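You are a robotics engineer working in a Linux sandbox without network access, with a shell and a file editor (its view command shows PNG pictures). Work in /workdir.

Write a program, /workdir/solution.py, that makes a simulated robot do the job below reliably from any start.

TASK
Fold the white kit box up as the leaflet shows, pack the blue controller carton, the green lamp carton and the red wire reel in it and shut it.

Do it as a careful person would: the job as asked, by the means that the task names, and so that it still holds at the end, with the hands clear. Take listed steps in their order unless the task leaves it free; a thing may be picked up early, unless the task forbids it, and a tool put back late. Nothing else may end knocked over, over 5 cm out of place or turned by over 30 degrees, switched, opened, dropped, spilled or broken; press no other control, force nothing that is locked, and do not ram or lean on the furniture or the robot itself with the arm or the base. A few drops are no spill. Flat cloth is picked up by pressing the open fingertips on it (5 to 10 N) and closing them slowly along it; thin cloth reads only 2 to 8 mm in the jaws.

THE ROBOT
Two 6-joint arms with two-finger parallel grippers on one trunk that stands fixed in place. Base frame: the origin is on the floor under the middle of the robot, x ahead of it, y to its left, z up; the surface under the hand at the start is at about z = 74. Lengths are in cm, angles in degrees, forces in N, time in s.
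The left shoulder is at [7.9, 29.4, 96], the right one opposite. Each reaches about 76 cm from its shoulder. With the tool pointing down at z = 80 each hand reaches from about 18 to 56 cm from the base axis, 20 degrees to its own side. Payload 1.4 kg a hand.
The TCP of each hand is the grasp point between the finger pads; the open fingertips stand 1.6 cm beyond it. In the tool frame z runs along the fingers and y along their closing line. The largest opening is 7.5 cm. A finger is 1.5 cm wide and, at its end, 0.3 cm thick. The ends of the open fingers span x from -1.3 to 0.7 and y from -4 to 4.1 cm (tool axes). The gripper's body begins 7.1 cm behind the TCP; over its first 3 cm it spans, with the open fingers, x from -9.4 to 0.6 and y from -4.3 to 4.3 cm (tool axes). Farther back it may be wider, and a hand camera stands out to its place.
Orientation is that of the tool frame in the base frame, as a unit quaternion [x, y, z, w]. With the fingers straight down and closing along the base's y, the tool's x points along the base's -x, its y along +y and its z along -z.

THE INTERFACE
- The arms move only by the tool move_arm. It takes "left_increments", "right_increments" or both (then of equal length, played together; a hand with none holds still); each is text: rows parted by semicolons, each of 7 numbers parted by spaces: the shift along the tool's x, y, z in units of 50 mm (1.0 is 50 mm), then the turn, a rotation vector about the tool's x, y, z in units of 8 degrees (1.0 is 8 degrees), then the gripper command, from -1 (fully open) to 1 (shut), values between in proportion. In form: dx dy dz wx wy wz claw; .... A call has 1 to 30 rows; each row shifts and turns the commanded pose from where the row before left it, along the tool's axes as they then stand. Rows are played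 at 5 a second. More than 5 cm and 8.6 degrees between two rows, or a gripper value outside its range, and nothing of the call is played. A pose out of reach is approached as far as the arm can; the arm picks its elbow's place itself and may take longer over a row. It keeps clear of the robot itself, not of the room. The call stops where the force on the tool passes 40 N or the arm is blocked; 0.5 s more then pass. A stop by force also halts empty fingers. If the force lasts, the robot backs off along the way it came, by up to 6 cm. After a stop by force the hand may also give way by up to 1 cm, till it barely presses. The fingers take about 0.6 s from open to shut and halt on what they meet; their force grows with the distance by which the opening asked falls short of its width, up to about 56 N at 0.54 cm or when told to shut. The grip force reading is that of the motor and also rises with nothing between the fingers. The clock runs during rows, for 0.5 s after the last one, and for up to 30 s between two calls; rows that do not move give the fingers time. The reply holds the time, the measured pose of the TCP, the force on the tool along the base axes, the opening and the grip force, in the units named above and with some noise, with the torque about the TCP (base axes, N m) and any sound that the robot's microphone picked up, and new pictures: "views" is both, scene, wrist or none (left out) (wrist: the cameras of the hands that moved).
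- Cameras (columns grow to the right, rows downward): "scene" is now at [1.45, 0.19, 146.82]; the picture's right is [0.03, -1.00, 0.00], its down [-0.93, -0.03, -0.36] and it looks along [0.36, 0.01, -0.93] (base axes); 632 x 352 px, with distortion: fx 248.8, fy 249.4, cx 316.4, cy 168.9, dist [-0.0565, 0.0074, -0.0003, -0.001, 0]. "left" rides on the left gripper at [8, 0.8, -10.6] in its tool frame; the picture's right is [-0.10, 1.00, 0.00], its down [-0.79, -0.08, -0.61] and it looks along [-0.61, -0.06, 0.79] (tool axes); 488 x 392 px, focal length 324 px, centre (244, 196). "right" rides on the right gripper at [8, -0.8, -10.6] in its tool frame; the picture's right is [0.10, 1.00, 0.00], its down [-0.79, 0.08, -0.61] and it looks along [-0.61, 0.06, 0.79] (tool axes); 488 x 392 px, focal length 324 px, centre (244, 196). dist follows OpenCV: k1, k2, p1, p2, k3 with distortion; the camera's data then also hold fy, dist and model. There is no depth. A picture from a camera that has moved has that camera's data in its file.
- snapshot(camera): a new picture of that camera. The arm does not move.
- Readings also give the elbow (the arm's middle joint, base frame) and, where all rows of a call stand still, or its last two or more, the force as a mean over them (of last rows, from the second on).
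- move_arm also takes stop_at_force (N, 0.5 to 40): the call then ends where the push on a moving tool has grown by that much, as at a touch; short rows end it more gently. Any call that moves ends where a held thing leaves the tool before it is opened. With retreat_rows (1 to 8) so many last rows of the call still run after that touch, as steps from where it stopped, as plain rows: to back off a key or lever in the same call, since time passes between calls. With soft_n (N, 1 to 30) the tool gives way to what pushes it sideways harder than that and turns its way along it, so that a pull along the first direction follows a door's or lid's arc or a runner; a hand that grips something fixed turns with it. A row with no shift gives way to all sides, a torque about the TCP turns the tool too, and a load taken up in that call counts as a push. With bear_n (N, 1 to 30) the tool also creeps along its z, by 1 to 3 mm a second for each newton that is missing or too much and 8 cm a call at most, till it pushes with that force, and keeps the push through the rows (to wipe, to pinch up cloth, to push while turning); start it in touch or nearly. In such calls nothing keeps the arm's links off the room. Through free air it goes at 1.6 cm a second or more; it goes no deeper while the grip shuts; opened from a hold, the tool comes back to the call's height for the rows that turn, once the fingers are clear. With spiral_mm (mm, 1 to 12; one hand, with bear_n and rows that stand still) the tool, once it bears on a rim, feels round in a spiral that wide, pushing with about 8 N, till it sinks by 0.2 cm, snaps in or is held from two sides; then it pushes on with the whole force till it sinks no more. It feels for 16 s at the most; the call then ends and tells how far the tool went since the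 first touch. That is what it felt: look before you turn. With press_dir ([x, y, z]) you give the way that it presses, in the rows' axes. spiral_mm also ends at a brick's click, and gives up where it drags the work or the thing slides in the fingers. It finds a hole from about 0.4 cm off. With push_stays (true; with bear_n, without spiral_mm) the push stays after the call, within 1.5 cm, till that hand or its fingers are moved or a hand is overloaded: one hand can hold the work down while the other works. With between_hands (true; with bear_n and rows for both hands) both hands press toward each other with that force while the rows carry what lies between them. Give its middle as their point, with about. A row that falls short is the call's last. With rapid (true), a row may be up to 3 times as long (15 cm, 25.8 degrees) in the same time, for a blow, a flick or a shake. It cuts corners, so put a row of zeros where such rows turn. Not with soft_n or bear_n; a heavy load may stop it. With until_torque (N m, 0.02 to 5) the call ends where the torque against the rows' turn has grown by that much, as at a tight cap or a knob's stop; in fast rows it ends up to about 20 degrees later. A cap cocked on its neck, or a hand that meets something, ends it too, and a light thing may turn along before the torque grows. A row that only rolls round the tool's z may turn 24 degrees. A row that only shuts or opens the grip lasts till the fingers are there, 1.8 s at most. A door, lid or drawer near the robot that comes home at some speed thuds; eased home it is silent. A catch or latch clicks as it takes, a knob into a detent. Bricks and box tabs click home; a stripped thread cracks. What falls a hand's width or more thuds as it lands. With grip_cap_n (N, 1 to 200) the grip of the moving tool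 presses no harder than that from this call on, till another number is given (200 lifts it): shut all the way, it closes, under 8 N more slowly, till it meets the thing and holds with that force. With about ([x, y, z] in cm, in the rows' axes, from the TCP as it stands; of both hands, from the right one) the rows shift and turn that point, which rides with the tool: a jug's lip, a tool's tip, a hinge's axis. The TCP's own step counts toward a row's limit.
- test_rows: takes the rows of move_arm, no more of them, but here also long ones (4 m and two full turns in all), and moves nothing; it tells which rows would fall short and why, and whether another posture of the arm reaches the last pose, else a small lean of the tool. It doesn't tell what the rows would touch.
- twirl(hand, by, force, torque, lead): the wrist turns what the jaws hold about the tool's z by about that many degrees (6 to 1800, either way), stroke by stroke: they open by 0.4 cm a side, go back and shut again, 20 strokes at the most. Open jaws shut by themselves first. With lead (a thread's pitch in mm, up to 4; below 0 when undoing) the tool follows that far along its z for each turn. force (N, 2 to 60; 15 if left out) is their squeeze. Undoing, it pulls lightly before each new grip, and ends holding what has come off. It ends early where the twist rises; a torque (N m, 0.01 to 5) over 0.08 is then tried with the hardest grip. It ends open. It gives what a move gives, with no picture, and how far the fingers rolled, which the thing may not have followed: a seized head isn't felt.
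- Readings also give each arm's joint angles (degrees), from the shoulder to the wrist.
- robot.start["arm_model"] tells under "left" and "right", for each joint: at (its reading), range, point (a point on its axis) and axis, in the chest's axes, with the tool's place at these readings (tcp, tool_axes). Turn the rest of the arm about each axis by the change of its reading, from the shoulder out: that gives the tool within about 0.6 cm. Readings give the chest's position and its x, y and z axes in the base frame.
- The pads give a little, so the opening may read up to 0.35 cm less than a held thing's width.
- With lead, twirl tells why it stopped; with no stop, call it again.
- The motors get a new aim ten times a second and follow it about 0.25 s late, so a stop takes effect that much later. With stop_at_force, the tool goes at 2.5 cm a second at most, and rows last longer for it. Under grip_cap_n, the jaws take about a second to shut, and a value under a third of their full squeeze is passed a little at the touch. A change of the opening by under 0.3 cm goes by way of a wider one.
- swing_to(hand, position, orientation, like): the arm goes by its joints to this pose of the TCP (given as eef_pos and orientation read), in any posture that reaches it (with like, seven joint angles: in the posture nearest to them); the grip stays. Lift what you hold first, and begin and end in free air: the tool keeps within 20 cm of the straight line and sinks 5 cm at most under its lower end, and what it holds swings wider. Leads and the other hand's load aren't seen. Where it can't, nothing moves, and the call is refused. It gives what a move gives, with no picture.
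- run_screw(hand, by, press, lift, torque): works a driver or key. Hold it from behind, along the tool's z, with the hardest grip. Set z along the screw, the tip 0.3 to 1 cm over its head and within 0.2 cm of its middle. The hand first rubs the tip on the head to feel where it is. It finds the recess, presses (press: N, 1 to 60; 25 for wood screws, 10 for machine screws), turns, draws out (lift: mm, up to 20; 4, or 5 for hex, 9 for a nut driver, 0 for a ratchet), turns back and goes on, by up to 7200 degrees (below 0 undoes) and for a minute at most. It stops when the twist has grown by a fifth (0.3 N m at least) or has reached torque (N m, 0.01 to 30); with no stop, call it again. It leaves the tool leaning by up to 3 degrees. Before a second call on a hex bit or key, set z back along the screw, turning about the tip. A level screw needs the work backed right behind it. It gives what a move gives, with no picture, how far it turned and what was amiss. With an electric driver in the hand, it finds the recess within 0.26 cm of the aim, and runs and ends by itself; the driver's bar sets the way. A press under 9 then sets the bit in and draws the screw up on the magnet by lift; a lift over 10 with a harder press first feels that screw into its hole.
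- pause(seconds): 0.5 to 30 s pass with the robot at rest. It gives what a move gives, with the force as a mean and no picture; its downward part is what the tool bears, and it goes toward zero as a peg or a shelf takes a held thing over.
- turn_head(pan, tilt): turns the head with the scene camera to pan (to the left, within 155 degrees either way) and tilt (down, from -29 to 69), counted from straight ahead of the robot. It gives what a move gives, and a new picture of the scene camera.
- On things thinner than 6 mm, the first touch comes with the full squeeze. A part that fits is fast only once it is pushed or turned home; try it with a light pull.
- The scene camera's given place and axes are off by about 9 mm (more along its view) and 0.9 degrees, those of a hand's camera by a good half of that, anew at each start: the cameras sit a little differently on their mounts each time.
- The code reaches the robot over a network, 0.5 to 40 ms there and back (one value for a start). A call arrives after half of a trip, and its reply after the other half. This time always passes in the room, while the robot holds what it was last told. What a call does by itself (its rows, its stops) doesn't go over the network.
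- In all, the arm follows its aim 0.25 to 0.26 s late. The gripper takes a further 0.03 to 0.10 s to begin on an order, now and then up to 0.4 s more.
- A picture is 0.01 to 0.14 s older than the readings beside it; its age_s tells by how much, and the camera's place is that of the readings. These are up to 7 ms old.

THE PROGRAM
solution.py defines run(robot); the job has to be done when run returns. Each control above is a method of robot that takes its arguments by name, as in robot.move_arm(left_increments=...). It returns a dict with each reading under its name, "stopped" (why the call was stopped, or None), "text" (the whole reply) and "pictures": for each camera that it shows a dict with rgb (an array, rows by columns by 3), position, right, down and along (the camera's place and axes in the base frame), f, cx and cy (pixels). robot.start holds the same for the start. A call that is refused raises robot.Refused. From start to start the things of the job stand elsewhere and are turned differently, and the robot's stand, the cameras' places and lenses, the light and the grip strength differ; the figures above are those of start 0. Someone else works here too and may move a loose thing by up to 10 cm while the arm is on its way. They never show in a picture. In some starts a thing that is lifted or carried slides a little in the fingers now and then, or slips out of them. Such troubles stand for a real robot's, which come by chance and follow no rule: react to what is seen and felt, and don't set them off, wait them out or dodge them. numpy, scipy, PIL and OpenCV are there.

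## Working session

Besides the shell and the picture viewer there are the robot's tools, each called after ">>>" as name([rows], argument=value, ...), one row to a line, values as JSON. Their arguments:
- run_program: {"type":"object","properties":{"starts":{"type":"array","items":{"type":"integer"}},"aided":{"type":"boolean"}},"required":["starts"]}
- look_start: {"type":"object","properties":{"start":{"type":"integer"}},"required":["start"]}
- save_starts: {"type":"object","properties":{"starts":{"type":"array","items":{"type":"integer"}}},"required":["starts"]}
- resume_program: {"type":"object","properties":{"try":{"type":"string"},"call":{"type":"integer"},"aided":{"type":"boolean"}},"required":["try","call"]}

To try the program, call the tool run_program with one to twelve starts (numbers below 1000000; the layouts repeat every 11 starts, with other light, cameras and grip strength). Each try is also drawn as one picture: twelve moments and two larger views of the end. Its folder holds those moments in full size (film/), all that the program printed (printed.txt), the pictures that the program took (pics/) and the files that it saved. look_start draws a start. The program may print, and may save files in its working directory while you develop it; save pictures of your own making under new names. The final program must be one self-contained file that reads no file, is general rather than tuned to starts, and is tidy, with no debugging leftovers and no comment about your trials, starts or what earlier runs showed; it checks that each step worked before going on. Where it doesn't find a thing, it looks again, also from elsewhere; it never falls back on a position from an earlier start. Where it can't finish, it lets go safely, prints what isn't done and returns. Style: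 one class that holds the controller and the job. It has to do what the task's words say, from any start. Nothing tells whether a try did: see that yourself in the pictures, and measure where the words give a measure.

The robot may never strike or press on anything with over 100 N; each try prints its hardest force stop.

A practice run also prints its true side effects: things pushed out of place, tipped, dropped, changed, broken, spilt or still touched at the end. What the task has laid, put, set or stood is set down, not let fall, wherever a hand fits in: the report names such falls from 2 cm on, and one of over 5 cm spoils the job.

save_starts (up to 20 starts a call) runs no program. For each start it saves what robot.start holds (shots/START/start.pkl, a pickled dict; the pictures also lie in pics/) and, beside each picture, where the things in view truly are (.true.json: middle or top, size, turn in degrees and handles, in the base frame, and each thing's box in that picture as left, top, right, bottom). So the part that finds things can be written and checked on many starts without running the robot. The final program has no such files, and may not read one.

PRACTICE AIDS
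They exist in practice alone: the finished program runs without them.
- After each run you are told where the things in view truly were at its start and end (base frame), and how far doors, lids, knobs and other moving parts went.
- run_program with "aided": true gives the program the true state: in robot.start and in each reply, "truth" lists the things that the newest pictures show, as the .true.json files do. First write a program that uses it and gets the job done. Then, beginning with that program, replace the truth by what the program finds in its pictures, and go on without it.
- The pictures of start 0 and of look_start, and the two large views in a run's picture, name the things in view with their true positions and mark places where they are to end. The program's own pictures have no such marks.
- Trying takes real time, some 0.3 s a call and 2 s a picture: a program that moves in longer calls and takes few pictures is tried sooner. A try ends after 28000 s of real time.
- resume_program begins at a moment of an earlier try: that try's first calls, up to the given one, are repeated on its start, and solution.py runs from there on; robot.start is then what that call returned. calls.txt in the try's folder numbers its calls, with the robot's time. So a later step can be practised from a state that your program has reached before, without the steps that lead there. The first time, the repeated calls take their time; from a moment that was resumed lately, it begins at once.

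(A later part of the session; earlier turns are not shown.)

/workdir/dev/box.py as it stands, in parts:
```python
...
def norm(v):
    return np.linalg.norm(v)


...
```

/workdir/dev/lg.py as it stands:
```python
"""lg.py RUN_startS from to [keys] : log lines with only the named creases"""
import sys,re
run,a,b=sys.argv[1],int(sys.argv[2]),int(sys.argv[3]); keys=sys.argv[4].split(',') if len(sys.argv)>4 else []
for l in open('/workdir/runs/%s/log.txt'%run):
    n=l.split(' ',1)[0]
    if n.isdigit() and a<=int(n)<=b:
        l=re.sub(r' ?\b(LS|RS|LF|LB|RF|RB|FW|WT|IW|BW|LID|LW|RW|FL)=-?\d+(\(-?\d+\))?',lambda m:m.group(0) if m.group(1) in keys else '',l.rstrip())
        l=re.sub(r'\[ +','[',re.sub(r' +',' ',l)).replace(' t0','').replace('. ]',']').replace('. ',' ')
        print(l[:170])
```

```bash
cd /workdir; python3 dev/lg.py 072_start19 101 113 | cut -c1-150; for r in "071_start9 180 184" "071_start9 196 200" "072_start13 174 178" "072_start19 196 200" "072_start6 179 183" "072_start6 257 261"; do python3 dev/lg.py $r | grep -v "settle\|stopped" | sed -E 's/ B[0-9].*//; s/fold_up\///' | tr '\n' '|'; echo; done
python3 - <<'EOF'
import re,glob,numpy as np
for d in sorted(glob.glob('runs/07[12]_*')+glob.glob('runs/066*')):
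    last={}
    for l in open(d+'/log.txt'):
        m=re.match(r'(\d+) item (\w+) +(\w) \[ *([-\d.]+) +([-\d.]+)',l)
        if m:
            p=np.array([float(m[4]),float(m[5])])
            if m[2] in last and 1.5<np.linalg.norm(p-last[m[2]])<11: print(d[5:],l.strip(),last[m[2]])
            last[m[2]]=p
        elif ' item ' in l and 'None' in l: print(d[5:],l.strip())
EOF
```

```text
101 item blue r [51 -43.9 0.9] err [0.7 -0 0.9]
101 TROUBLE the right hand cannot reach [51 -44 84.] ['clear_table', 'park', 'retire', 'travel', 'route', 'plan']
101 prepare B46.9,13.4,-45
102 back_off/withdraw r[44.6 -34.8 7.4] F[4 3 0] w6.0 B46.9,13.4,-45
103 item blue s [50.7 -44.3 1.2] err [0.4 -0.4 1.2]
103 item gree s [32.6 -38 3.3] err [0 -0.3 3.3]
103 item red s [42.8 -38 0] err [0 -0.2 0]
104 look 0.92 box [46.4 13.4 -44.5] err [-0.5 -0 0.5]
105 item blue s [50.7 -44.2 1.8] err [0.4 -0.3 1.8]
105 item gree s [32.6 -38 3.3] err [0 -0.3 3.3]
105 item red s [42.8 -38 0] err [0 -0.2 0]
106 slide/travel l[-3.8 -1.2 2.3] F[0 0 1] w0.0 B46.9,13.4,-45
107 slide/press l[-3.8 -1.4 0.5] F[-1 -1 2] w0.0 B46.9,13.4,-45
108 slide/press l[-3.9 -1.4 0.2] F[-2 1 6] w0.0 B46.9,13.4,-45
109 slide/press l[-3.9 -1.4 0.2] F[-2 0 9] w0.0 B46.9,13.4,-45
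110 ! stopped in row 23 (left hand): the force on the tool passed its limit at 40 N (the readings are from after the stop); the commanded pose is now 
110 line_up/slide l[-1.7 -17.4 0.4] F[0 0 2] w0.0 B37.8,1.5,-42
110 TROUBLE the blank does not slide ['station', 'line_up', 'slide']
110 prepare l[-1.7 -17.4 0.4] F[0 0 2] w0.0 B37.8,1.5,-42
111 back_off/withdraw r[43.1 -37.7 7.6] F[-1 -1 -1] w6.0 B37.8,1.5,-42
112 back_off/withdraw l[-1.7 -17.4 0.5] F[3 1 2] w0.0 B37.8,1.5,-42
113 back_off/withdraw l[-3 -17.2 7.8] F[0 0 -1] w0.0 B37.8,1.5,-42
180 pinch/press l[-11.6 -0.2 -0.4] F[2 1 23] w6.7|181 pinch l[-11.3 -0.2 -0.2] F[-3 1 21] w6.7|182 pinch l[-11.4 -0.3 -0.3] F[2 2 23] w6.7|183 pinch l[-11.2 -0.2 -0.2] F[-5 2 23] w6.7|184 pinch l[-10.9 -0.1 -0.1] F[-1 0 5] w5.8|
197 pinch/press l[-11.4 -0 0.2] F[1 1 1] w6.7|198 pinch/press l[-11.6 -0.2 -0.3] F[-1 3 23] w6.7|199 pinch l[-11.4 -0.1 -0.3] F[-5 2 23] w6.6|200 pinch l[-11.1 -0.1 -0.1] F[0 1 5] w6.0|
174 pinch l[-11.5 -0.2 -0.2] F[0 2 24] w6.7|175 pinch l[-11.4 -0.1 -0.2] F[-2 2 22] w6.7|176 pinch l[-11.6 -0.2 -0.3] F[0 2 24] w6.7|177 pinch l[-11.4 -0.2 -0.2] F[-5 2 25] w6.7|178 pinch l[-11.1 -0.1 -0.1] F[-1 -1 4] w5.8|
196 pinch l[-11.8 -0.2 -0.3] F[2 3 28] w6.7|197 pinch l[-11.6 -0.2 -0.3] F[-2 2 25] w6.7|198 pinch l[-11.8 -0.2 -0.3] F[3 2 28] w6.7|199 pinch l[-11.6 -0.3 -0.3] F[-2 4 27] w6.7|200 pinch l[-11.3 -0 -0.1] F[0 4 8] w6.4|
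179 pinch/press l[-11.6 -0.4 -0.3] F[1 1 24] w6.7|180 pinch l[-11.5 -0.3 -0.2] F[-2 1 24] w6.7|181 pinch l[-11.7 -0.5 -0.3] F[0 2 24] w6.7|182 pinch l[-11.5 -0.3 -0.2] F[-2 2 24] w6.7|183 pinch l[-11.2 -0.3 -0.1] F[0 0 4] w5.8|
257 pinch/press r[11.6 -0.2 -0.2] F[-1 1 25] w6.6|258 pinch r[11.4 -0.2 -0.1] F[3 1 24] w6.6|259 pinch r[11.6 -0.4 -0.2] F[-1 2 25] w6.6|260 pinch r[11.3 -0.2 -0.1] F[6 2 25] w6.6|261 pinch r[11 -0.2 0] F[0 4 8] w6.0|
066_start0 94 item gree s None
066_start0 99 item gree s None
066_start0 111 item gree s None
066_start8 80 item red  s [ 34.9 -14.2   0. ] err [-0.9 -0.3  0. ] [ 31.2 -11.7]
066_start8 95 item red  s None
066_start8 104 item blue s [28.2  0.2 83.1] err [-0.8 -0.   0.1] [21.8  1. ]
066_start8 119 item red  s None
066_start8 124 item red  s None
066_start8 135 item red  s None
066_start8 150 item red  s None
066_start8 359 item red  s None
071_start1 62 item blue l [32.6 38.  -0.6] err [-1.8  1.1  0.4] [39.3 31.4]
071_start1 93 item red  s None
071_start1 98 item red  s None
071_start1 109 item red  s None
071_start1 324 item red  s None
071_start1 610 item red  s None
071_start1 749 item red  s None
071_start1 765 item red  s None
071_start1 792 item red  s None
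071_start1 819 item red  s None
071_start10 49 item red  s None
071_start10 67 item red  s None
071_start10 72 item red  s None
071_start10 84 item red  s None
071_start10 318 item red  s None
071_start10 611 item red  s None
071_start10 750 item red  s None
071_start10 766 item red  s None
071_start10 793 item red  s None
071_start10 799 item gree r [ 37.1 -41.7   7.4] err [ 0.4 -0.   0.4] [ 32.  -44.3]
071_start10 823 item red  s None
071_start7 49 item red  s None
071_start7 65 item red  r [ 32.3 -38.    0. ] err [-0.  -0.3  0. ] [ 38.3 -33.5]
071_start7 96 item gree s None
071_start7 101 item gree s None
071_start7 784 item gree s None
071_start7 811 item gree s None
071_start9 61 item red  r [ 32.9 -37.7   0. ] err [ 0.2 -0.   0. ] [ 30.2 -31. ]
072_start13 71 item gree s [ 30.3 -27.9  75.3] err [1.8 0.5 0.3] [ 23.3 -28.2]
072_start13 84 item gree r [ 32.2 -37.9   1. ] err [ 1.8 -0.   1. ] [ 30.5 -28.2]
072_start13 101 item red  s None
072_start13 106 item red  s None
072_start13 330 item red  s None
072_start13 622 item red  s None
072_start19 79 item red  s None
072_start19 88 item blue s [28.7 -0.2 84.6] err [-0.2 -0.  -0.4] [22.2  0.9]
072_start19 126 item blue s None
072_start19 126 item red  s None
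072_start19 325 item blue s None
072_start19 325 item red  s None
072_start19 631 item blue s None
072_start19 631 item red  s None
072_start19 769 item blue s None
072_start19 769 item red  s None
072_start19 785 item blue s None
072_start19 785 item red  s None
072_start19 812 item red  s None
072_start19 838 item red  s None
072_start3 92 item red  s None
072_start3 97 item red  s None
072_start3 301 item red  s None
072_start3 599 item red  s None
072_start3 734 item red  s None
072_start3 750 item red  s None
072_start3 776 item red  s None
072_start3 803 item red  s None
072_start4 64 item gree s None
072_start4 83 item red  s None
072_start4 87 item red  s None
072_start4 91 item red  s None
072_start4 95 item red  s None
072_start5 79 item gree s None
072_start5 83 item gree s None
072_start5 87 item gree s None
072_start5 91 item gree s None
072_start5 95 item gree s None
072_start6 62 item red  r [ 32.9 -38.1   0. ] err [-0.9 -0.3  0. ] [ 24.6 -31.8]
072_start6 79 item gree s None
072_start6 97 item gree s None
072_start6 102 item gree s None
```

```bash
cd /workdir; wc -l src/*.py; cat src/b_motion.py
```

```text
  355 src/a_head.py
  261 src/b_motion.py
  382 src/c_vision.py
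  170 src/d_items.py
  242 src/e_fold.py
  132 src/f_wall.py
   56 src/g_pack.py
  113 src/h_lid.py
   32 src/y_job.py
 1743 total
class KitBoxPacker:
    """Controller of both arms and all cameras, and the steps of the job."""

    def __init__(self, robot):
        self.robot = robot
        self.read = dict(robot.start)
        self.nominal = {hand: self.read_arm(hand) for hand in HANDS}
        self.arm = dict(self.nominal)
        self.head = np.zeros(6)
        self.q, self.sent = {}, {}
        for hand in HANDS:
            self.resync(hand)
        self.jaws = {hand: OPEN for hand in HANDS}
        self.lead = {hand: np.zeros(3) for hand in HANDS}
        self.heard = ''
        self.colours, self.tips, self.sightings = {}, {}, []
        self.box = None
        self.bend = {name: 0.0 for name in CREASES}
        self.working = {}  # the creases being worked on, each with the range of its bend
        self.items, self.loose = {}, set(ITEMS)
        self.carrying = self.reel_end = None
        self.table_edge = self.leaflet = None

    # ---------------------------------------------------------------- the arms

    def read_arm(self, hand):
        model, chest = self.read['arm_model'][hand], vec(*self.read['chest position'])
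        axes = Rotation.from_matrix(np.array(model['tool_axes']).T).as_matrix()
        low, high = np.array(model['range'])[JOINTS].T
        (p, R), camera = self.reading(hand), camera_of(self.read['pictures'][hand])
        return SimpleNamespace(
            at=np.array(model['at'])[JOINTS], low=low + 1, high=high - 1,
            point=np.array(model['point'])[JOINTS] + chest,
            axis=np.array([unit(model['axis'][j]) for j in JOINTS]),
            tip=model['tcp'] + chest + TIP * axes[:, 2], axes=axes,
            eye=(camera.p - p) @ R, eye_axes=R.T @ camera.R)

    def call(self, control, **arguments):
        try:
            reply = getattr(self.robot, control)(**arguments)
        except self.robot.Refused as refusal:
            raise Trouble(f'{control} was refused: {refusal}') from refusal
        self.read.update(reply)
        self.heard += ''.join(row for row in reply['text'].split('\n') if row.startswith('heard'))
        return reply

    def reading(self, hand):
        R = Rotation.from_quat(self.read[hand + '_orientation']).as_matrix()
        return self.read[hand + '_eef_pos'] + TIP * R[:, 2], R

    def joints(self, hand):
        return np.array(self.read[hand + '_joint angles'])[JOINTS]

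    def force(self, hand):
        return vec(*self.read[hand + '_ft_force'])

    def width(self, hand):
        return self.read[hand + '_width']

    def pose(self, hand):
        """Where the hand really is."""
        return forward(self.arm[hand], self.joints(hand))[:2]

    def aim(self, hand):
        """Where the hand has been told to be."""
        return forward(self.arm[hand], self.q[hand])[:2]

    def resync(self, hand):
        """Count further rows from where the hand is, as the robot does after a stop."""
        self.q[hand], self.sent[hand] = self.joints(hand), self.reading(hand)

    def solve(self, hand, p, R):
        """Joint angles for a pose, with the elbow up, or None."""
        azimuth = heading(p - self.arm[hand].point[0])
        roll = SIDE[hand] * wrap(heading(R[:, 0]) - azimuth - 180)
        if abs(roll) > 135:
            return None
        return inverse(self.arm[hand], p, R, vec(-SIDE[hand] * azimuth, 40, 80, 45, 90, roll))

    def reachable(self, hand, poses, opening=0.0):
        """How many of these poses the hand can take one after the other, clear of the stand."""
        corners = np.array([(x, way * (opening / 2 + y), z) for way in (1, -1) for x, y, z in
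                            ((0.6, 0.3, 0), (0.6, 2.6, -8.7), (-9.4, 2.6, -8.7), (7.5, 0, -12))])
        q = None
        for count, (p, R, *_) in enumerate(poses):
            q = self.solve(hand, p, R) if q is None else inverse(self.arm[hand], p, R, q)
            if q is None or abs(q[5]) > 113:
                return count
            if p[0] < STAND + 14 and any(tip[0] + (corners @ axes[0]).min() < STAND for tip, axes in
                                         ((p, R), forward(self.nominal[hand], q)[:2])):
                return count
        return len(poses)

    def plan(self, hand, path, step=3.5, angle=7.5, after=None):
        """Joint angles and jaw openings, row by row, through poses (p, R) or (p, R, opening)."""
        q, jaws = after or (self.q[hand], self.jaws[hand])
        (p, R), plan = forward(self.arm[hand], q)[:2], []
        for to, axes, *opening in path:
            jaws = opening[0] if opening else jaws
            swing = to_rotvec(R.T @ axes)
            count = int(max(1, np.ceil(norm(to - p) / step), np.ceil(norm(swing) / angle)))
            for part in np.arange(1, count + 1) / count:
                q = inverse(self.arm[hand], p + (to - p) * part, R @ from_rotvec(swing * part), q)
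                if q is None:
                    raise Trouble(f'the {hand} hand cannot reach {to.round(1)}')
                plan.append((q, jaws))
            p, R = to, axes
        return plan

    def play(self, plans, wait=0, **options):
        """Send the planned rows. Tells whether all of them were played."""
        count = max(map(len, plans.values())) + wait
        for first in range(0, count, 30):
            texts = {}
            for hand, plan in plans.items():
                rows = []
                for index in range(first, min(first + 30, count)):
                    self.q[hand], self.jaws[hand] = plan[min(index, len(plan) - 1)]
                    (p, R), (to, axes) = self.sent[hand], forward(self.nominal[hand], self.q[hand])[:2]
                    shift = (to - TIP * axes[:, 2] - p + TIP * R[:, 2]) @ R
                    claw = np.clip(1 - 2 * self.jaws[hand] / OPEN, -1, 1)
                    rows.append(' '.join(f'{value:.5f}' for value in
                                         (*shift / 5, *to_rotvec(R.T @ axes) / 8, claw)))
                    self.sent[hand] = to, axes
                texts[hand + '_increments'] = ';'.join(rows)
            reply = self.call('move_arm', **texts, **options)
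            if self.slipped():
                self.carrying = None
            if reply['stopped'] or 'out of reach' in reply['text']:
                for hand in HANDS if reply['stopped'] else plans:
                    self.resync(hand)
                return False
        return True

    def move(self, paths, step=3.5, angle=7.5, **options):
        plans = {hand: self.plan(hand, path, step, angle) for hand, path in paths.items()}
        return self.play(plans, **options)

    def go(self, hand, *path, **options):
        """Take one hand through these poses; a stop on the way is trouble."""
        if not self.move({hand: path}, **options):
            raise Trouble(f'the {hand} hand was stopped: {self.read["stopped"] or "out of reach"}')

    def insist(self, hand, pose, **options):
        """Go to a pose; where a panel springs out of the fingers on the way, both hands carry on."""
        other = self.aim(OTHER[hand])
        if not self.move({hand: [pose]}, **options):
            if not self.slipped():
                raise Trouble(f'the {hand} hand was stopped: {self.read["stopped"] or "out of reach"}')
            self.move({hand: [pose], OTHER[hand]: [other]}, **options)

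    def slipped(self):
        return 'left the tool' in (self.read['stopped'] or '')

    def grip(self, hand, opening, force=200):
        self.go(hand, (*self.aim(hand), opening), wait=1 if opening else 5, grip_cap_n=force)

    def settle(self, hand, p, R):
        """Go to a pose in free air, making up for friction. Returns what had to be added for that."""
        self.go(hand, (p, R), wait=1)
        miss = p - self.pose(hand)[0]
        fix = 0.8 * miss * min(1, 1 / norm(miss)) * (norm(miss) > 0.2)
        if fix.any():
            self.go(hand, (p + fix, R), wait=1)
        return fix

    def route(self, hand, p, R, opening, height):
        """Plan the way up to this height above the table, across by the joints, and down."""
        def above(point, x=0):
            return vec(max(x, point[0]), point[1], max(TABLE + height, point[2]))

        start, axes = self.aim(hand)
        plan = self.plan(hand, [(above(start), axes), (above(start, STAND + 11), axes)])
        first, last = plan[-1][0], self.solve(hand, above(p, STAND + 11), R)
        if last is None:
            raise Trouble(f'the {hand} hand cannot reach {above(p).round(1)}')
        poses = [forward(self.arm[hand], q)[:2] for q in np.linspace(first, last, 13)]
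        pace = max(max(norm(b[0] - a[0]) / 4, norm(to_rotvec(a[1].T @ b[1])) / 7.5)
                   for a, b in zip(poses, poses[1:]))
        for q in np.linspace(first, last, int(12 * pace) + 2)[1:]:
            tip, axes = forward(self.arm[hand], q)[:2]
            lifted = inverse(self.arm[hand], above(tip), axes, q)
            plan.append((q if lifted is None else lifted, opening))
        return plan + self.plan(hand, [(above(p), R), (p, R)], after=plan[-1])

    def travel(self, goals, height=10, **options):
        """Take each hand to its goal (p, R, opening), over everything on the table."""
        plans = {hand: self.route(hand, *goal, height) for hand, goal in goals.items()}
        self.lead.update({hand: np.zeros(3) for hand in goals})
        if not self.play(plans, wait=1, **options):
            raise Trouble(f'a hand was stopped on its way: {self.read["stopped"] or "out of reach"}')

    def home(self, hand):
        return vec(32, 32 * SIDE[hand], TABLE + 17), tool(-X), self.jaws[hand]

    def retire(self, *hands):
        self.travel({hand: self.home(hand) for hand in hands}, grip_cap_n=200)

    def back_off(self):
        """Put back an item that is carried, let go of the box and take both hands aside."""
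        with suppress(Trouble):
            self.put_back()
        for hand in sorted(HANDS, key=lambda hand: -self.pose(hand)[0][2]):
            with suppress(Trouble):
                self.withdraw(hand)
        for hand in 2 * sorted(HANDS, key=lambda hand: -SIDE[hand] * self.pose(hand)[0][1]):
            if norm(self.pose(hand)[0] - self.home(hand)[0]) > 2:
                with suppress(Trouble):
                    self.retire(hand)

    def put_back(self):
        if self.carrying:
            (hand, p, R), self.carrying = self.carrying, None
            if self.width(hand) > 3:
                self.travel({hand: (p + 1.5 * Z, R, 0)}, height=7.5)
                self.release(hand, p, R)

    def withdraw(self, hand):
        """Let go of whatever a hand holds or presses, and draw the fingers back out of the box."""
        p, R = self.pose(hand)
        if p[2] < TABLE + 15:
            opening = min(OPEN, self.width(hand) + 1.5 * (self.width(hand) > self.jaws[hand] + 0.1))
            self.move({hand: [(p + 0.3 * Z, R, opening)]}, step=1.5, wait=3)
            for length in (8, 5, 3):
                if self.reachable(hand, [(p - length * R[:, 2], R)]):
                    self.move({hand: [(p - length * R[:, 2], R)]}, step=1.5)
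                    break

    def persist(self, action, *arguments, tries=5):
        """Do a step; after trouble, back off and begin it again with a new look."""
        for left in reversed(range(tries)):
            try:
                return action(*arguments)
            except Trouble:
                self.back_off()
                if not left:
                    raise

    def pushing(self, hand, p, R, force, contact=None):
        """The pose to ask for so that the soft arm, held back at (p, R), pushes with this force."""
        q = inverse(self.arm[hand], p, R, self.q[hand])
        if q is None:
            raise Trouble(f'the {hand} hand cannot reach {p.round(1)}')
        _, _, *joints = forward(self.arm[hand], q)
        torques = jacobian(p if contact is None else contact, *joints)[:3].T @ force / 100
        return forward(self.arm[hand], q + np.degrees(torques / STIFFNESS))[:2]

    def press(self, hand, p, R, force, contact=None):
        """Press down on a surface at p. Returns the push that has to be asked for to get that."""
        self.go(hand, (p, R), step=0.7)
        asked = 0
        for _ in range(5):
            missing = force - self.force(hand)[2]
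            if abs(missing) < 2.5:
                break
            asked += 0.7 * missing
            self.go(hand, self.pushing(hand, p, R, -asked * Z, contact), step=0.5)
            if self.pose(hand)[0][2] < p[2] - 1.3:
                raise Trouble(f'the {hand} hand finds nothing to press on')
        return asked
```

```bash
cd /workdir; cat src/d_items.py
```

```text
    def locate(self, *names):
        """Find these items from the head, and if need be from other places with the hands."""
        missing = set(names)
        for x, y in ((None, None), (28, 46), (42, 22), (28, 14)):
            cameras = ['scene']
            if x is not None:
                self.travel({hand: (vec(x, y * SIDE[hand], TABLE + 19), tool(-X), OPEN) for hand in HANDS})
                cameras += HANDS
            for camera in cameras:
                view = self.view(camera) if missing else None
                for name in sorted(missing):
                    place = self.find_item(view, name)
                    if place is not None:
                        self.items[name] = place
                        missing.remove(name)
            if not missing:
                return self.retire(*HANDS) if x is not None else None
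        raise Trouble('not found: ' + ', '.join(sorted(missing)))

    # ---------------------------------------------------------------- carrying the items

    def grasps(self, name):
        """The hands and axes that can take an item across its width, the most upright first."""
        x, y, yaw = self.items[name]
        for lean in (0, 8, -8, 16, -16):
            for hand in sorted(HANDS, key=lambda hand: -SIDE[hand] * y):
                inward = unit((self.arm[hand].point[0] - (x, y, 0)) * [1, 1, 0])
                ways = [inward, -X, Y, -Y] if name == REEL else [level(yaw), -level(yaw)]
                for camera in sorted(ways, key=lambda way: -way @ inward):
                    R = tool(camera, camera, lean)
                    if self.reachable(hand, [(vec(x, y, TABLE + z), R) for z in (5, 0.5, 8)], OPEN) == 3:
                        yield hand, R

    def draw_in(self, name):
        """Press on an item that lies too near or too far for a grasp and slide it into reach."""
        p = vec(*self.items[name][:2], TABLE + ITEM_HEIGHT)
        hand = 'left' if p[1] > 0 else 'right'
        way = unit((self.home(hand)[0] + 6 * X - p) * [1, 1, 0]) if p[0] > 35 else X
        for lean in (15, 30, 0):
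            for camera in (-X, -Y * SIDE[hand]):
                R = tool(camera, way, lean)
                if self.reachable(hand, [(p + 6 * Z, R), (p, R), (p + 7 * way, R)]) == 3:
                    self.travel({hand: (p + 2 * Z, R, 0)}, height=7, grip_cap_n=200)
                    asked = self.press(hand, p, R, 7)
                    self.go(hand, *[self.pushing(hand, p + k * way, R, -asked * Z) for k in range(1, 8)])
                    self.go(hand, (p + 7 * way + Z, R), step=0.3)
                    return self.retire(hand)
        raise Trouble(f'the {name} is out of reach')

    def pick(self, name, choose):
        """Take an item. `choose` turns the possible grasps into a hand, its axes and a plan."""
        hand = None
        for _ in range(5):
            before, last = self.items[name], hand
            choice = choose(self.grasps(name))
            hand = choice and choice[0]
            if last not in (None, hand):
                self.retire(last)
            if choice is None:
                self.draw_in(name)
                self.locate(name)
                continue
            hand, R, plan = choice
            self.travel({hand: (vec(*before[:2], TABLE + 6), R, OPEN)}, height=8, grip_cap_n=200)
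            seen = self.find_item(self.view(hand), name)
            if seen is None:
                self.retire(hand)
                self.locate(name)
                continue
            self.items[name] = seen
            twist = wrap(2 * (seen[2] - before[2])) / 2
            if norm((seen - before)[:2]) < 1.2 and abs(twist) < 8:
                break
        else:
            raise Trouble(f'the {name} cannot be taken')
        p, R = vec(*seen[:2], TABLE + 0.45), turn(Z, twist) @ R
        self.go(hand, (p + self.settle(hand, p + 2.3 * Z, R), R), stop_at_force=14)
        self.grip(hand, 0, 14)
        if abs(self.width(hand) + 0.1 - ITEMS[name][1]) > 0.45:
            raise Trouble(f'the {name} is not between the fingers')
        self.carrying = hand, p, R
        return hand, plan

    def release(self, hand, p, R):
        """Set a held item down with the fingertips at p, let go of it and rise."""
        self.move({hand: [(p, R)]}, step=1, stop_at_force=12)
        p, R = self.aim(hand)
        if p[2] > TABLE + 1.6:
            raise Trouble('something is in the way of the item')
        self.carrying = None
        self.grip(hand, min(OPEN, self.width(hand) + 0.9))
        self.go(hand, (p - 2.5 * R[:, 2], R), (p - 2.5 * R[:, 2] + 5 * Z, R), step=2)

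    def parking_place(self, name, grasps):
        """A grasp, and a free place for the item beside the working area with the tool's axes there."""
        outline = edge_points(panel_frames(self.box, self.bend), np.arange(0, len(EDGE_POINT), 8))
        others = [place[:2] for other, place in self.items.items() if other != name]
        for hand, R in grasps:
            axes = turn(Z, 180 - heading(R[:, 0])) @ R
            for y in (38, 41, 44):
                for x in sorted(np.arange(max(self.table_edge + 7, 27), 52), key=lambda x: abs(x - 33)):
                    p = vec(x, y * SIDE[hand], TABLE + 0.55)
                    if (np.linalg.norm(outline - p, axis=1).min() > 7
                            and all(norm(p[:2] - other) > 10 for other in others)
                            and self.reachable(hand, [(p, axes), (p + 8 * Z, axes)]) == 2):
                        return hand, R, (p, axes)
        return None

    def park(self, name):
        hand, (p, R) = self.pick(name, lambda grasps: self.parking_place(name, grasps))
        line = np.linspace(self.items[name][:2], p[:2], 20)
        blocked = any(np.linalg.norm(line - place[:2], axis=1).min() < 9
                      for other, place in self.items.items() if other != name)
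        height = 3.2 if blocked else 1.8
        self.travel({hand: (vec(*p[:2], TABLE + height), R, 0)}, height=height)
        self.release(hand, p, R)
        seen = self.find_item(self.view(hand), name)
        self.retire(hand)
        if seen is None or abs(seen[1]) < 34:
            raise Trouble(f'the {name} has not arrived at the side')
        self.items[name] = seen

    def clear_table(self):
        """Put aside all items that lie where the box is to be worked on."""
        for _ in range(len(self.loose) + 3):
            self.locate(*self.loose)
            near = [name for name in self.loose if abs(self.items[name][1]) < 34]
            if not near:
                return
            self.park(max(near, key=lambda name: abs(self.items[name][1])))
        raise Trouble('the table cannot be cleared')

    # ---------------------------------------------------------------- moving the box

    def slide(self, spots, to):
        """Press on the flat blank at these spots and draw it toward the pose `to`."""
        axes = {hand: tool(-X, SIDE[hand] * Y, 12) for hand in spots}
        self.travel({hand: (spots[hand] + 2 * Z, axes[hand], 0) for hand in spots}, height=7, grip_cap_n=200)
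        asked = {hand: self.press(hand, spots[hand], axes[hand], 9) for hand in spots}
        origin, change = self.at(0, 0, 0), to - self.box
        change += (14 * np.sign(change[2]) * Z if len(spots) > 1 else 1.5 * unit(change))  # the arms give
        paths = {hand: [] for hand in spots}
        for part in np.linspace(0, 1, int(norm(change[:2]) + abs(change[2]) / 5) + 3):
            for hand, spot in spots.items():
                p = origin + part * vec(*change[:2], 0) + turn(Z, part * change[2]) @ (spot - origin)
                paths[hand].append(self.pushing(hand, p, axes[hand], -asked[hand] * Z))
        if not self.move(paths, wait=1):
            raise Trouble('the blank does not slide')
        self.move({hand: [(path[-1][0] + (TABLE + 1.3 - path[-1][0][2]) * Z, axes[hand])]
                   for hand, path in paths.items()}, step=0.3)
        self.box = to
        self.retire(*spots)

    def facing_away(self):
        return vec(max(min(36, self.leaflet - 32), self.table_edge + 6), 0, -90)

    def line_up(self, goal):
        """Slide the flat blank one stroke toward a pose: with one hand to shift it, with two to turn it."""
        shift, spin = (goal - self.box)[:2], wrap(goal[2] - self.box[2])
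        middle = self.at(0, 0, CARD)
        if norm(shift) > 6 or abs(spin) < 5:
            hand = 'left' if middle[1] > 0 else 'right'
            spot = middle + 4 * unit((self.arm[hand].point[0] - middle) * [1, 1, 0])
            self.slide({hand: spot}, vec(*goal[:2], self.box[2]))
        else:
            spin = spin / np.ceil(abs(spin) / 46)
            self.slide({hand: middle + 10.5 * SIDE[hand] * level(90 - spin / 2) for hand in HANDS},
                       vec(*goal[:2], self.box[2] + spin))
        self.look(moved=2)
```

```bash
cd /workdir; cat src/e_fold.py src/f_wall.py
```

```text
    def carry_path(self, goal):
        """The hand and the poses that take the box, held by an upright side, farthest toward goal."""
        change = vec(*(goal - self.box)[:2], wrap(goal[2] - self.box[2]))
        sides = [side for side in HANDS if self.bend[side + ' side'] > 70]
        best = 0, None, None
        for lean, hand, side, way in product((0, 15, -15, 25, -25), HANDS, sides, (1, -1)):
            path = []
            for part in np.linspace(0, 1, 11):
                x, y, yaw = self.box + part * change
                axes, spot = turn(Z, yaw), vec(-8.65 * SIDE[side], 1.5 * way - 0.05 * lean, 2.7)
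                path.append((vec(x, y, TABLE) + axes @ spot, tool(way * axes[:, 1], axes[:, 1], lean)))
            count = self.reachable(hand, path, 3)
            if count > best[0]:
                count = min(count, self.reachable(hand, [(p + 6 * Z, R) for p, R in path], 3))
                best = max(best, (count, hand, path[:count]), key=lambda option: option[0])
            if best[0] == len(path):
                break
        if best[0] < 2:
            raise Trouble('the box is out of reach')
        return best[1], best[2], self.box + change * (best[0] - 1) / 10

    def carry(self, goal):
        """Take the box by a side and draw it over the table toward a pose."""
        hand, path, _ = self.carry_path(goal)
        self.approach(hand, path[0][0] + 5.5 * Z, path[0][1], 4)
        again, path, end = self.carry_path(goal)
        if again != hand:
            return self.retire(hand)
        self.travel({hand: (path[0][0] + 3.6 * Z, path[0][1], 4)}, height=6)
        self.go(hand, path[0], stop_at_force=12)
        self.grip(hand, 0, 20)
        self.go(hand, *path, step=1.5, angle=5, wait=2)
        self.box = end
        self.grip(hand, 3)
        self.go(hand, (path[-1][0] + 4 * Z, path[-1][1]), step=1.5)
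        self.retire(hand)
        self.look(moved=1.5)

    def station(self, goal, slack=2.0):
        """Have the box at this pose, with the items out of its way."""
        self.look()
        for _ in range(12):
            if norm((goal - self.box)[:2]) < slack and abs(wrap(goal[2] - self.box[2])) < 3 * slack:
                return
            self.clear_table()
            upright = max(self.bend['left side'], self.bend['right side']) > 70
            (self.carry if upright else self.line_up)(goal)
        raise Trouble('the box cannot be brought into place')

    # ---------------------------------------------------------------- folding

    def approach(self, hand, p, R, opening, height=9):
        """Hover at a pose over the box and make sure from there that it still is where it was."""
        self.travel({hand: (p, R, opening)}, height, grip_cap_n=200)
        self.check_place(hand)

    def check_place(self, hand):
        before = self.box
        self.look(hand)
        if norm((self.box - before)[:2]) > 1.5 or abs(wrap(self.box[2] - before[2])) > 6:
            raise Trouble('the box has moved')

    def hold(self, hand, spot, force, lean, sideways=0.0):
        """Hold the box down at a spot of its frame with the shut fingers."""
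        R = tool(-X, SIDE[hand] * Y, lean)
        self.approach(hand, self.at(*spot[:2], max(7, spot[2] + 4)) - 2 * R[:, 2], R, 0)
        p = self.at(*spot)
        p += self.settle(hand, p + 1.2 * Z, R) * [1, 1, 0]
        asked = self.press(hand, p, R, force)
        if np.any(sideways):
            self.go(hand, self.pushing(hand, p, R, sideways - asked * Z), step=0.4)

    def lift_off(self, hand):
        """Take a hand that has been holding the box down off it and aside."""
        p, R = self.pose(hand)
        self.go(hand, (p + Z, R), step=0.5)
        self.go(hand, (p + 4 * Z - 3 * R[:, 2], R), step=2)
        self.retire(hand)

    def crease(self, name):
        """Where a panel lying on the table is hinged, its way out, and the way along for the camera."""
        out = self.way(PANELS[name][2])
        along = np.cross(Z, out)
        return self.at(*FOLDS[name].hinge, CARD / 2), out, along if along[0] < 0 else -along

    def steer(self, goals, slack, axes=X + Y + Z, limit=35):
        """Bring each hand to its goal (p, R, force), making up for the arm's give along these axes."""
        goals = {hand: (p + FLEX * force * axes, R, force) for hand, (p, R, force) in goals.items()}
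        for _ in range(4):
            paths = {hand: [self.pushing(hand, p + self.lead[hand], R, force)]
                     for hand, (p, R, force) in goals.items()}
            if not self.move(paths, step=0.7, angle=4):
                raise Trouble(f'a push was stopped: {self.read["stopped"] or "out of reach"}')
            misses = {hand: (p - self.pose(hand)[0]) * axes for hand, (p, _, _) in goals.items()}
            for hand, miss in misses.items():
                self.lead[hand] = self.lead[hand] + 0.8 * miss * min(1, 2 / norm(miss))
                if norm(self.lead[hand]) > 6 or (norm(miss) > slack and norm(self.force(hand)) > limit):
                    raise Trouble(f'the {hand} hand is held back')
            if max(map(norm, misses.values())) < slack:
                return

    def follow(self, hand, *steps):
        """Push along a path of (p, R, force)."""
        for step in steps:
            self.steer({hand: step}, 0.7, X + Y)

    def pinch(self, hand, name):
        """Break a crease: one fingertip presses beside it while the other lifts the panel's edge."""
        length = FOLDS[name].length
        wide = length + 1.5

        def astride(inner, width, lean):
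            return inner + width / 2 * raised(out, -lean), tool(along, out, lean)

        hinge, out, along = self.crease(name)
        self.approach(hand, *astride(hinge - 0.7 * out + 7 * Z, wide, 0), wide)
        hinge, out, along = self.crease(name)
        lean = 3.0
        hinge = hinge + CARD / 2 * Z
        hinge += self.settle(hand, *astride(hinge - 0.7 * out + 1.3 * Z, wide, lean)) * [1, 1, 0]
        inner = hinge - 0.7 * out
        push = -self.press(hand, *astride(inner, wide, lean), 24, inner) * Z
        for _ in range(3):
            torque = 100 * np.cross(Z, out) @ self.read[hand + '_torque']
            balance = torque / (self.force(hand)[2] * wide / 2)  # 1: all on the inner tip, -1: the outer
            if 0.2 < balance < 0.85:
                break
            lean += np.clip(2 * (balance - 0.5), -2, 1.2)
            self.go(hand, self.pushing(hand, *astride(inner, wide, lean), push, inner))
        self.go(hand, self.pushing(hand, *astride(inner, length + 0.6, lean), push, inner))
        holding = self.play({hand: [(self.q[hand], 0)]}, wait=3, grip_cap_n=17)
        while holding and lean > -33 and self.width(hand) > length - 1.5:
            self.bend[name] = max(self.bend[name], rest_after(9 - lean))
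            lean -= 4.4
            width = self.width(hand)
            inner = hinge - max(0, width + 0.15 - length) * out
            holding = self.move({hand: [self.pushing(hand, *astride(inner, width, lean), push, inner)]}, angle=1.5)
        self.call('pause', seconds=2)
        self.go(hand, (*astride(hinge - 0.4 * out + 0.9 * Z, wide, lean), wide), step=0.7, wait=2)
        self.go(hand, (hinge + length / 2 * out + 7 * Z, tool(along)))
        self.look(hand, moved=1)

    def slip_under(self, hand, name, depth):
        """Slide the shut fingers along the table under a panel's raised edge."""
        hinge, out, along = self.crease(name)
        R, start = tool(along, out, 42), hinge + (FOLDS[name].length + 1.5) * out + 0.3 * Z
        self.travel({hand: (start + 1.5 * Z, R, 0)}, height=8)
        fix = self.settle(hand, start, R)
        self.go(hand, (start + fix[2] * Z - (1.5 + depth) * out, R), step=0.7)

    def overbend(self, hand, name, peak):
        """Push a panel round its crease to the peak angle and let it spring back."""
        hinge, out, along = self.crease(name)
        length, rest = FOLDS[name].length, self.bend[name]

        def arc(angle):
            radius = np.interp(angle, [30, 80], [length - 1.1, 1.3 + 0.4 * length])
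            normal = raised(out, angle + 90)
            R = tool(along, out, np.interp(angle, [0, 40, 70, 130], [42, 38, 25, 10]))
            p = hinge + radius * raised(out, angle) - 0.3 * normal * (angle > 45)
            return p, R, CREASE_MOMENT / radius * normal * (angle > rest)

        self.working = {name: (0, 112), **{ear: (-51, 4) for ear in CREASES if PANELS[ear][0] == name}}
        self.slip_under(hand, name, 0.9)
        first = max(65, rest + 15)
        self.go(hand, *[self.pushing(hand, *arc(angle)) for angle in np.arange(20, first, 10)], step=0.7)
        self.follow(hand, *[arc(angle) for angle in np.linspace(first, peak, int((peak - first) / 20) + 2)])
        self.call('pause', seconds=3)
        self.bend[name] = rest_after(peak - 10)
        back = min(70, self.bend[name] - 5)
        R = arc(back)[1]
        self.go(hand, *[arc(angle)[:2] for angle in np.linspace(peak, back, 6)],
                (hinge + 4 * out + 4 * Z, R), step=0.9, angle=5)
        self.go(hand, (hinge + 4 * out + 9 * Z, tool(along, out, 15)))

    def fold_up(self, hand, name):
        """Fold a panel up from the table so that it stays at its angle."""
        fold, holder = FOLDS[name], OTHER[hand]
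        peak = fold.peak
        for _ in range(7):
            if self.bend[name] >= fold.enough:
                return self.retire(hand)
            if self.bend[name] < 10:
                self.pinch(hand, name)
                continue
            self.retire(hand)
            self.hold(holder, (*fold.hold, CARD), 26, 26)
            self.overbend(hand, name, peak)
            self.lift_off(holder)
            self.look(hand, moved=1)
            if self.bend[name] > 40:
                peak = min(175, peak + max(0, fold.enough + 3 - self.bend[name]) / 0.667)
        raise Trouble(f'the {name} does not stay up')

    def fold_side(self, hand):
        self.station(self.facing_away(), 4)
        self.fold_up(hand, hand + ' side')

    def turn_ear(self, hand, name, peak):
        """Take an ear from above and swing it inward round its upright crease."""
        _, crease, out, outline = PANELS[name]

        def held(angle, way):
            axes, origin = (part[NAMES.index(name)] for part in panel_frames(self.box, {**self.bend, name: angle}))
            spot = np.sign(outline[0][0]) * 11.4 * X + crease + (3.3 if way < 0 else 4.6) * out
            return origin + axes @ spot, tool(way * axes @ out)

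        angles = np.linspace(self.bend[name], peak, 18)
        count, way = max((self.reachable(hand, [held(angle, way) for angle in angles]), -way) for way in (1, -1))
        way = -way
        if count < 6:
            raise Trouble(f'the {name} is out of reach')
        p, R = held(angles[0], way)
        self.travel({hand: (p + 4.5 * Z, R, 3.5)}, height=8)
        self.go(hand, (p + self.settle(hand, p + 3 * Z, R), R), stop_at_force=12)
        self.grip(hand, 0, 45)
        self.go(hand, *[held(angle, way) for angle in angles[:count]])
        self.call('pause', seconds=1.5)
        self.bend[name] = rest_after(angles[count - 1] - 3)
        self.go(hand, *[held(angle, way) for angle in np.linspace(angles[count - 1], self.bend[name], 6)])
        self.grip(hand, 2.2)
        p, R = self.aim(hand)
        self.go(hand, (p + 3 * Z, R), (p + 7 * Z, R), step=1.5)
        self.look(hand)

    def fold_ears(self, end):
        """Fold in the two ears at one end while the other hand holds the other end down."""
        self.working = {f'{side} {end} ear': (-51, 115) for side in HANDS}
        self.station(LID_TO_RIGHT, 3)
        hand, spot = ('left', (0, 11, CARD)) if end == 'front' else ('right', (0, -11, CARD))
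        self.hold(OTHER[hand], spot, 22, 30)
        for name in self.working:
            peak = 160
            for _ in range(4):
                if self.bend[name] < 84:
                    self.turn_ear(hand, name, peak)
                    peak += 4 * (self.bend[name] > 70)
            if self.bend[name] < 81:
                raise Trouble(f'the {name} does not stay in')
        self.retire(hand)
        self.lift_off(OTHER[hand])

    # ---------------------------------------------------------------- the double front wall

    def raise_wall(self, hand):
        """Stand the front wall up by the edge of the inner wall, and let it sink half way back."""
        hinge, out, along = self.crease('front wall')

        def arc(angle, radius=None):
            radius = radius or np.interp(angle, [0, 30, 100], [9.5, 9, 8.8])
            lean = np.interp(angle, [0, 40, 70, 100], [42, 38, 25, 15])
            return hinge + radius * raised(out, angle), tool(along, out, lean)

        self.slip_under(hand, 'inner wall', 1.1)
        self.bend['front wall'], self.working = 42, {'front wall': (0, 70), 'inner wall': (0, 50)}
        self.go(hand, *[arc(angle) for angle in range(10, 101, 10)], step=0.7, angle=4, wait=3)
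        self.go(hand, *[arc(angle) for angle in (85, 70, 55, 42)], arc(42, 12.5), step=1)
        self.go(hand, (hinge + 9 * out + 14 * Z, tool(along, out, 15)))
        self.look(hand)
        if self.bend['front wall'] < 25:
            raise Trouble('the front wall has not come up')

    def form_top(self, hand):
        """Crease the narrow wall top: grip down to the front wall, lower it and turn the hand up."""
        hinge, out, along = self.crease('front wall')

        def astride(angle, lean, back=0):
            inner = hinge + 4.3 * raised(out, angle) + CARD / 2 * raised(out, angle + 90)
            width = (hinge + 5.1 * raised(out, angle) - inner) @ raised(out, -lean) + CARD / 2
            R = tool(along, out, lean)
            return inner + width / 2 * raised(out, -lean) - back * R[:, 2], R

        rest = self.bend['front wall']
        lean = 83 - rest
        self.travel({hand: (*astride(rest, lean, 8.5), 3)}, height=11)
        hinge += self.settle(hand, *astride(rest, lean, 7.5))
        self.go(hand, astride(rest, lean), step=1.2, wait=1)
        self.grip(hand, 0, 30)
        self.working = {'front wall': (0, 70), 'wall top': (0, 75)}
        for angle, lean, force in ((30, lean, 5), (22, lean, 9), (15, 40, 10), (13, 28, 10), (12, 15, 10),
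                                   (11, 2, 10), (10, -10, 10)):
            self.insist(hand, self.pushing(hand, *astride(angle, lean), -force * Z), step=0.5, angle=3)
        self.call('pause', seconds=2)
        self.go(hand, astride(20, -5), astride(35, 0), step=0.7, angle=4)
        self.grip(hand, 3)
        self.bend.update({'front wall': 27, 'wall top': 45, 'inner wall': 17})
        self.go(hand, astride(42, -5, 3), astride(42, -10, 8), step=1.2)
        self.go(hand, (hinge + 9 * out + 14 * Z, tool(along, out, 15)))
        self.look(hand)
        if self.bend['wall top'] < 25:
            raise Trouble('the wall top is not creased')

    def roll_over(self, hand):
        """Stand the front wall up with the outer finger, and roll the inner wall in with the other."""
        hinge, out, along = self.crease('front wall')

        def standing(angle, width=OPEN, back=0):
            R = tool(along, out, 42)
            outer = hinge + 4.2 * raised(out, angle) - CARD / 2 * raised(out, angle + 90) - back * R[:, 2]
            push = 0.06 * angle * raised(out, angle + 90) * (angle > rest)
            return (*self.pushing(hand, outer - width / 2 * raised(out, -42), R, push, outer), width)

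        def hook(roll):
            inner = (hinge + 5.1 * Z + 0.7 * raised(out, 90 + np.interp(roll, [60, 120, 180], [45, 85, 90]))
                     + np.interp(roll, [90, 180], [3.3, 3.9]) * raised(out, 90 + roll) + CARD / 2 * raised(out, roll))
            lean = np.interp(roll, [70, 90, 150], [42, 25, 0])
            width = ((hinge - inner) @ out + CARD / 2) / cos(lean)
            push = np.interp(roll, [70, 140], [-5, 0]) * out
            return (*self.pushing(hand, inner + width / 2 * raised(out, -lean), tool(along, out, lean), push), width)

        rest = min(self.bend['front wall'] - 5, 20)
        p, R = hinge + 12 * out + 13 * Z, tool(along, out, 42)
        self.travel({hand: (p, R, OPEN)}, height=13)
        hinge += self.settle(hand, *standing(rest, back=7)[:2])
        self.go(hand, *[standing(angle) for angle in np.linspace(rest, 90, 7)], step=1, wait=1)
        self.go(hand, *[standing(90, width) for width in (7, 6.5, 6, 5.5, 5)])
        self.bend.update({'front wall': 48, 'wall top': 48, 'inner wall': 30})
        self.working = {'front wall': (0, 97), 'inner wall': (12, 70)}
        for roll in range(70, 181, 10):
            self.insist(hand, hook(roll), step=0.6, angle=5, grip_cap_n=30)
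            if roll < 150 and self.force(hand)[2] > 18:
                raise Trouble('an ear is in the way of the inner wall')
        self.grip(hand, 0, 30)
        for _ in range(8):
            if self.force(hand)[2] < 1.5 or self.width(hand) < 1.1:
                break
            p, R = self.aim(hand)
            self.go(hand, (p + 0.3 * Z, R), wait=3)
        self.grip(hand, 0, 45)
        self.bend['inner wall'] = 55

    def latch(self, hand):
        """Press the clamped double wall down and rock it inward till its tabs click into the floor."""
        _, out, along = self.crease('front wall')
        p = self.pose(hand)[0]
        for lean in (*range(0, -25, -4), -12, 0, *range(-8, -29, -4)):
            R = tool(along, out, lean)
            if self.heard.count('click') < 2:
                self.insist(hand, self.pushing(hand, p + 3 * (Z + R[:, 2]), R, -18 * Z), wait=1)
        self.insist(hand, (p, tool(along)), wait=2)
        self.grip(hand, 2.6)
        self.go(hand, (p + 4.5 * Z, tool(along)), step=1)
        self.go(hand, (p + 11 * Z, tool(along)))
        if 'click' not in self.heard:
            raise Trouble('the tabs have not clicked into the floor')
        self.bend.update({'front wall': 90, 'wall top': 79, 'inner wall': 100})
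        self.working = {'front wall': (0, 97)}
        self.call('pause', seconds=4)
        self.look(hand, moved=1)
        if self.bend['front wall'] < 75:
            self.bend.update({'wall top': 48, 'inner wall': 55})
            raise Trouble('the front wall has sprung open')
        self.bend.update({'front wall': 90, 'left front ear': 90, 'right front ear': 90})

    def fold_front(self):
        hand, holder = 'left', 'right'
        self.station(LID_TO_RIGHT, 3)
        flat = self.bend['front wall'] < 25 and self.bend['wall top'] < 25
        for _ in range(4):
            if flat and self.bend['inner wall'] < 10:
                self.pinch(hand, 'inner wall')
        self.retire(hand)
        self.hold(holder, (0, 0.4, CARD), 24, 29)
        if flat:
            self.raise_wall(hand)
        if self.bend['wall top'] < 25:
            self.form_top(hand)
        if self.bend['front wall'] < 75:
            self.heard = ''
        self.roll_over(hand)
        self.lift_off(holder)
        self.latch(hand)
        self.retire(hand)
```

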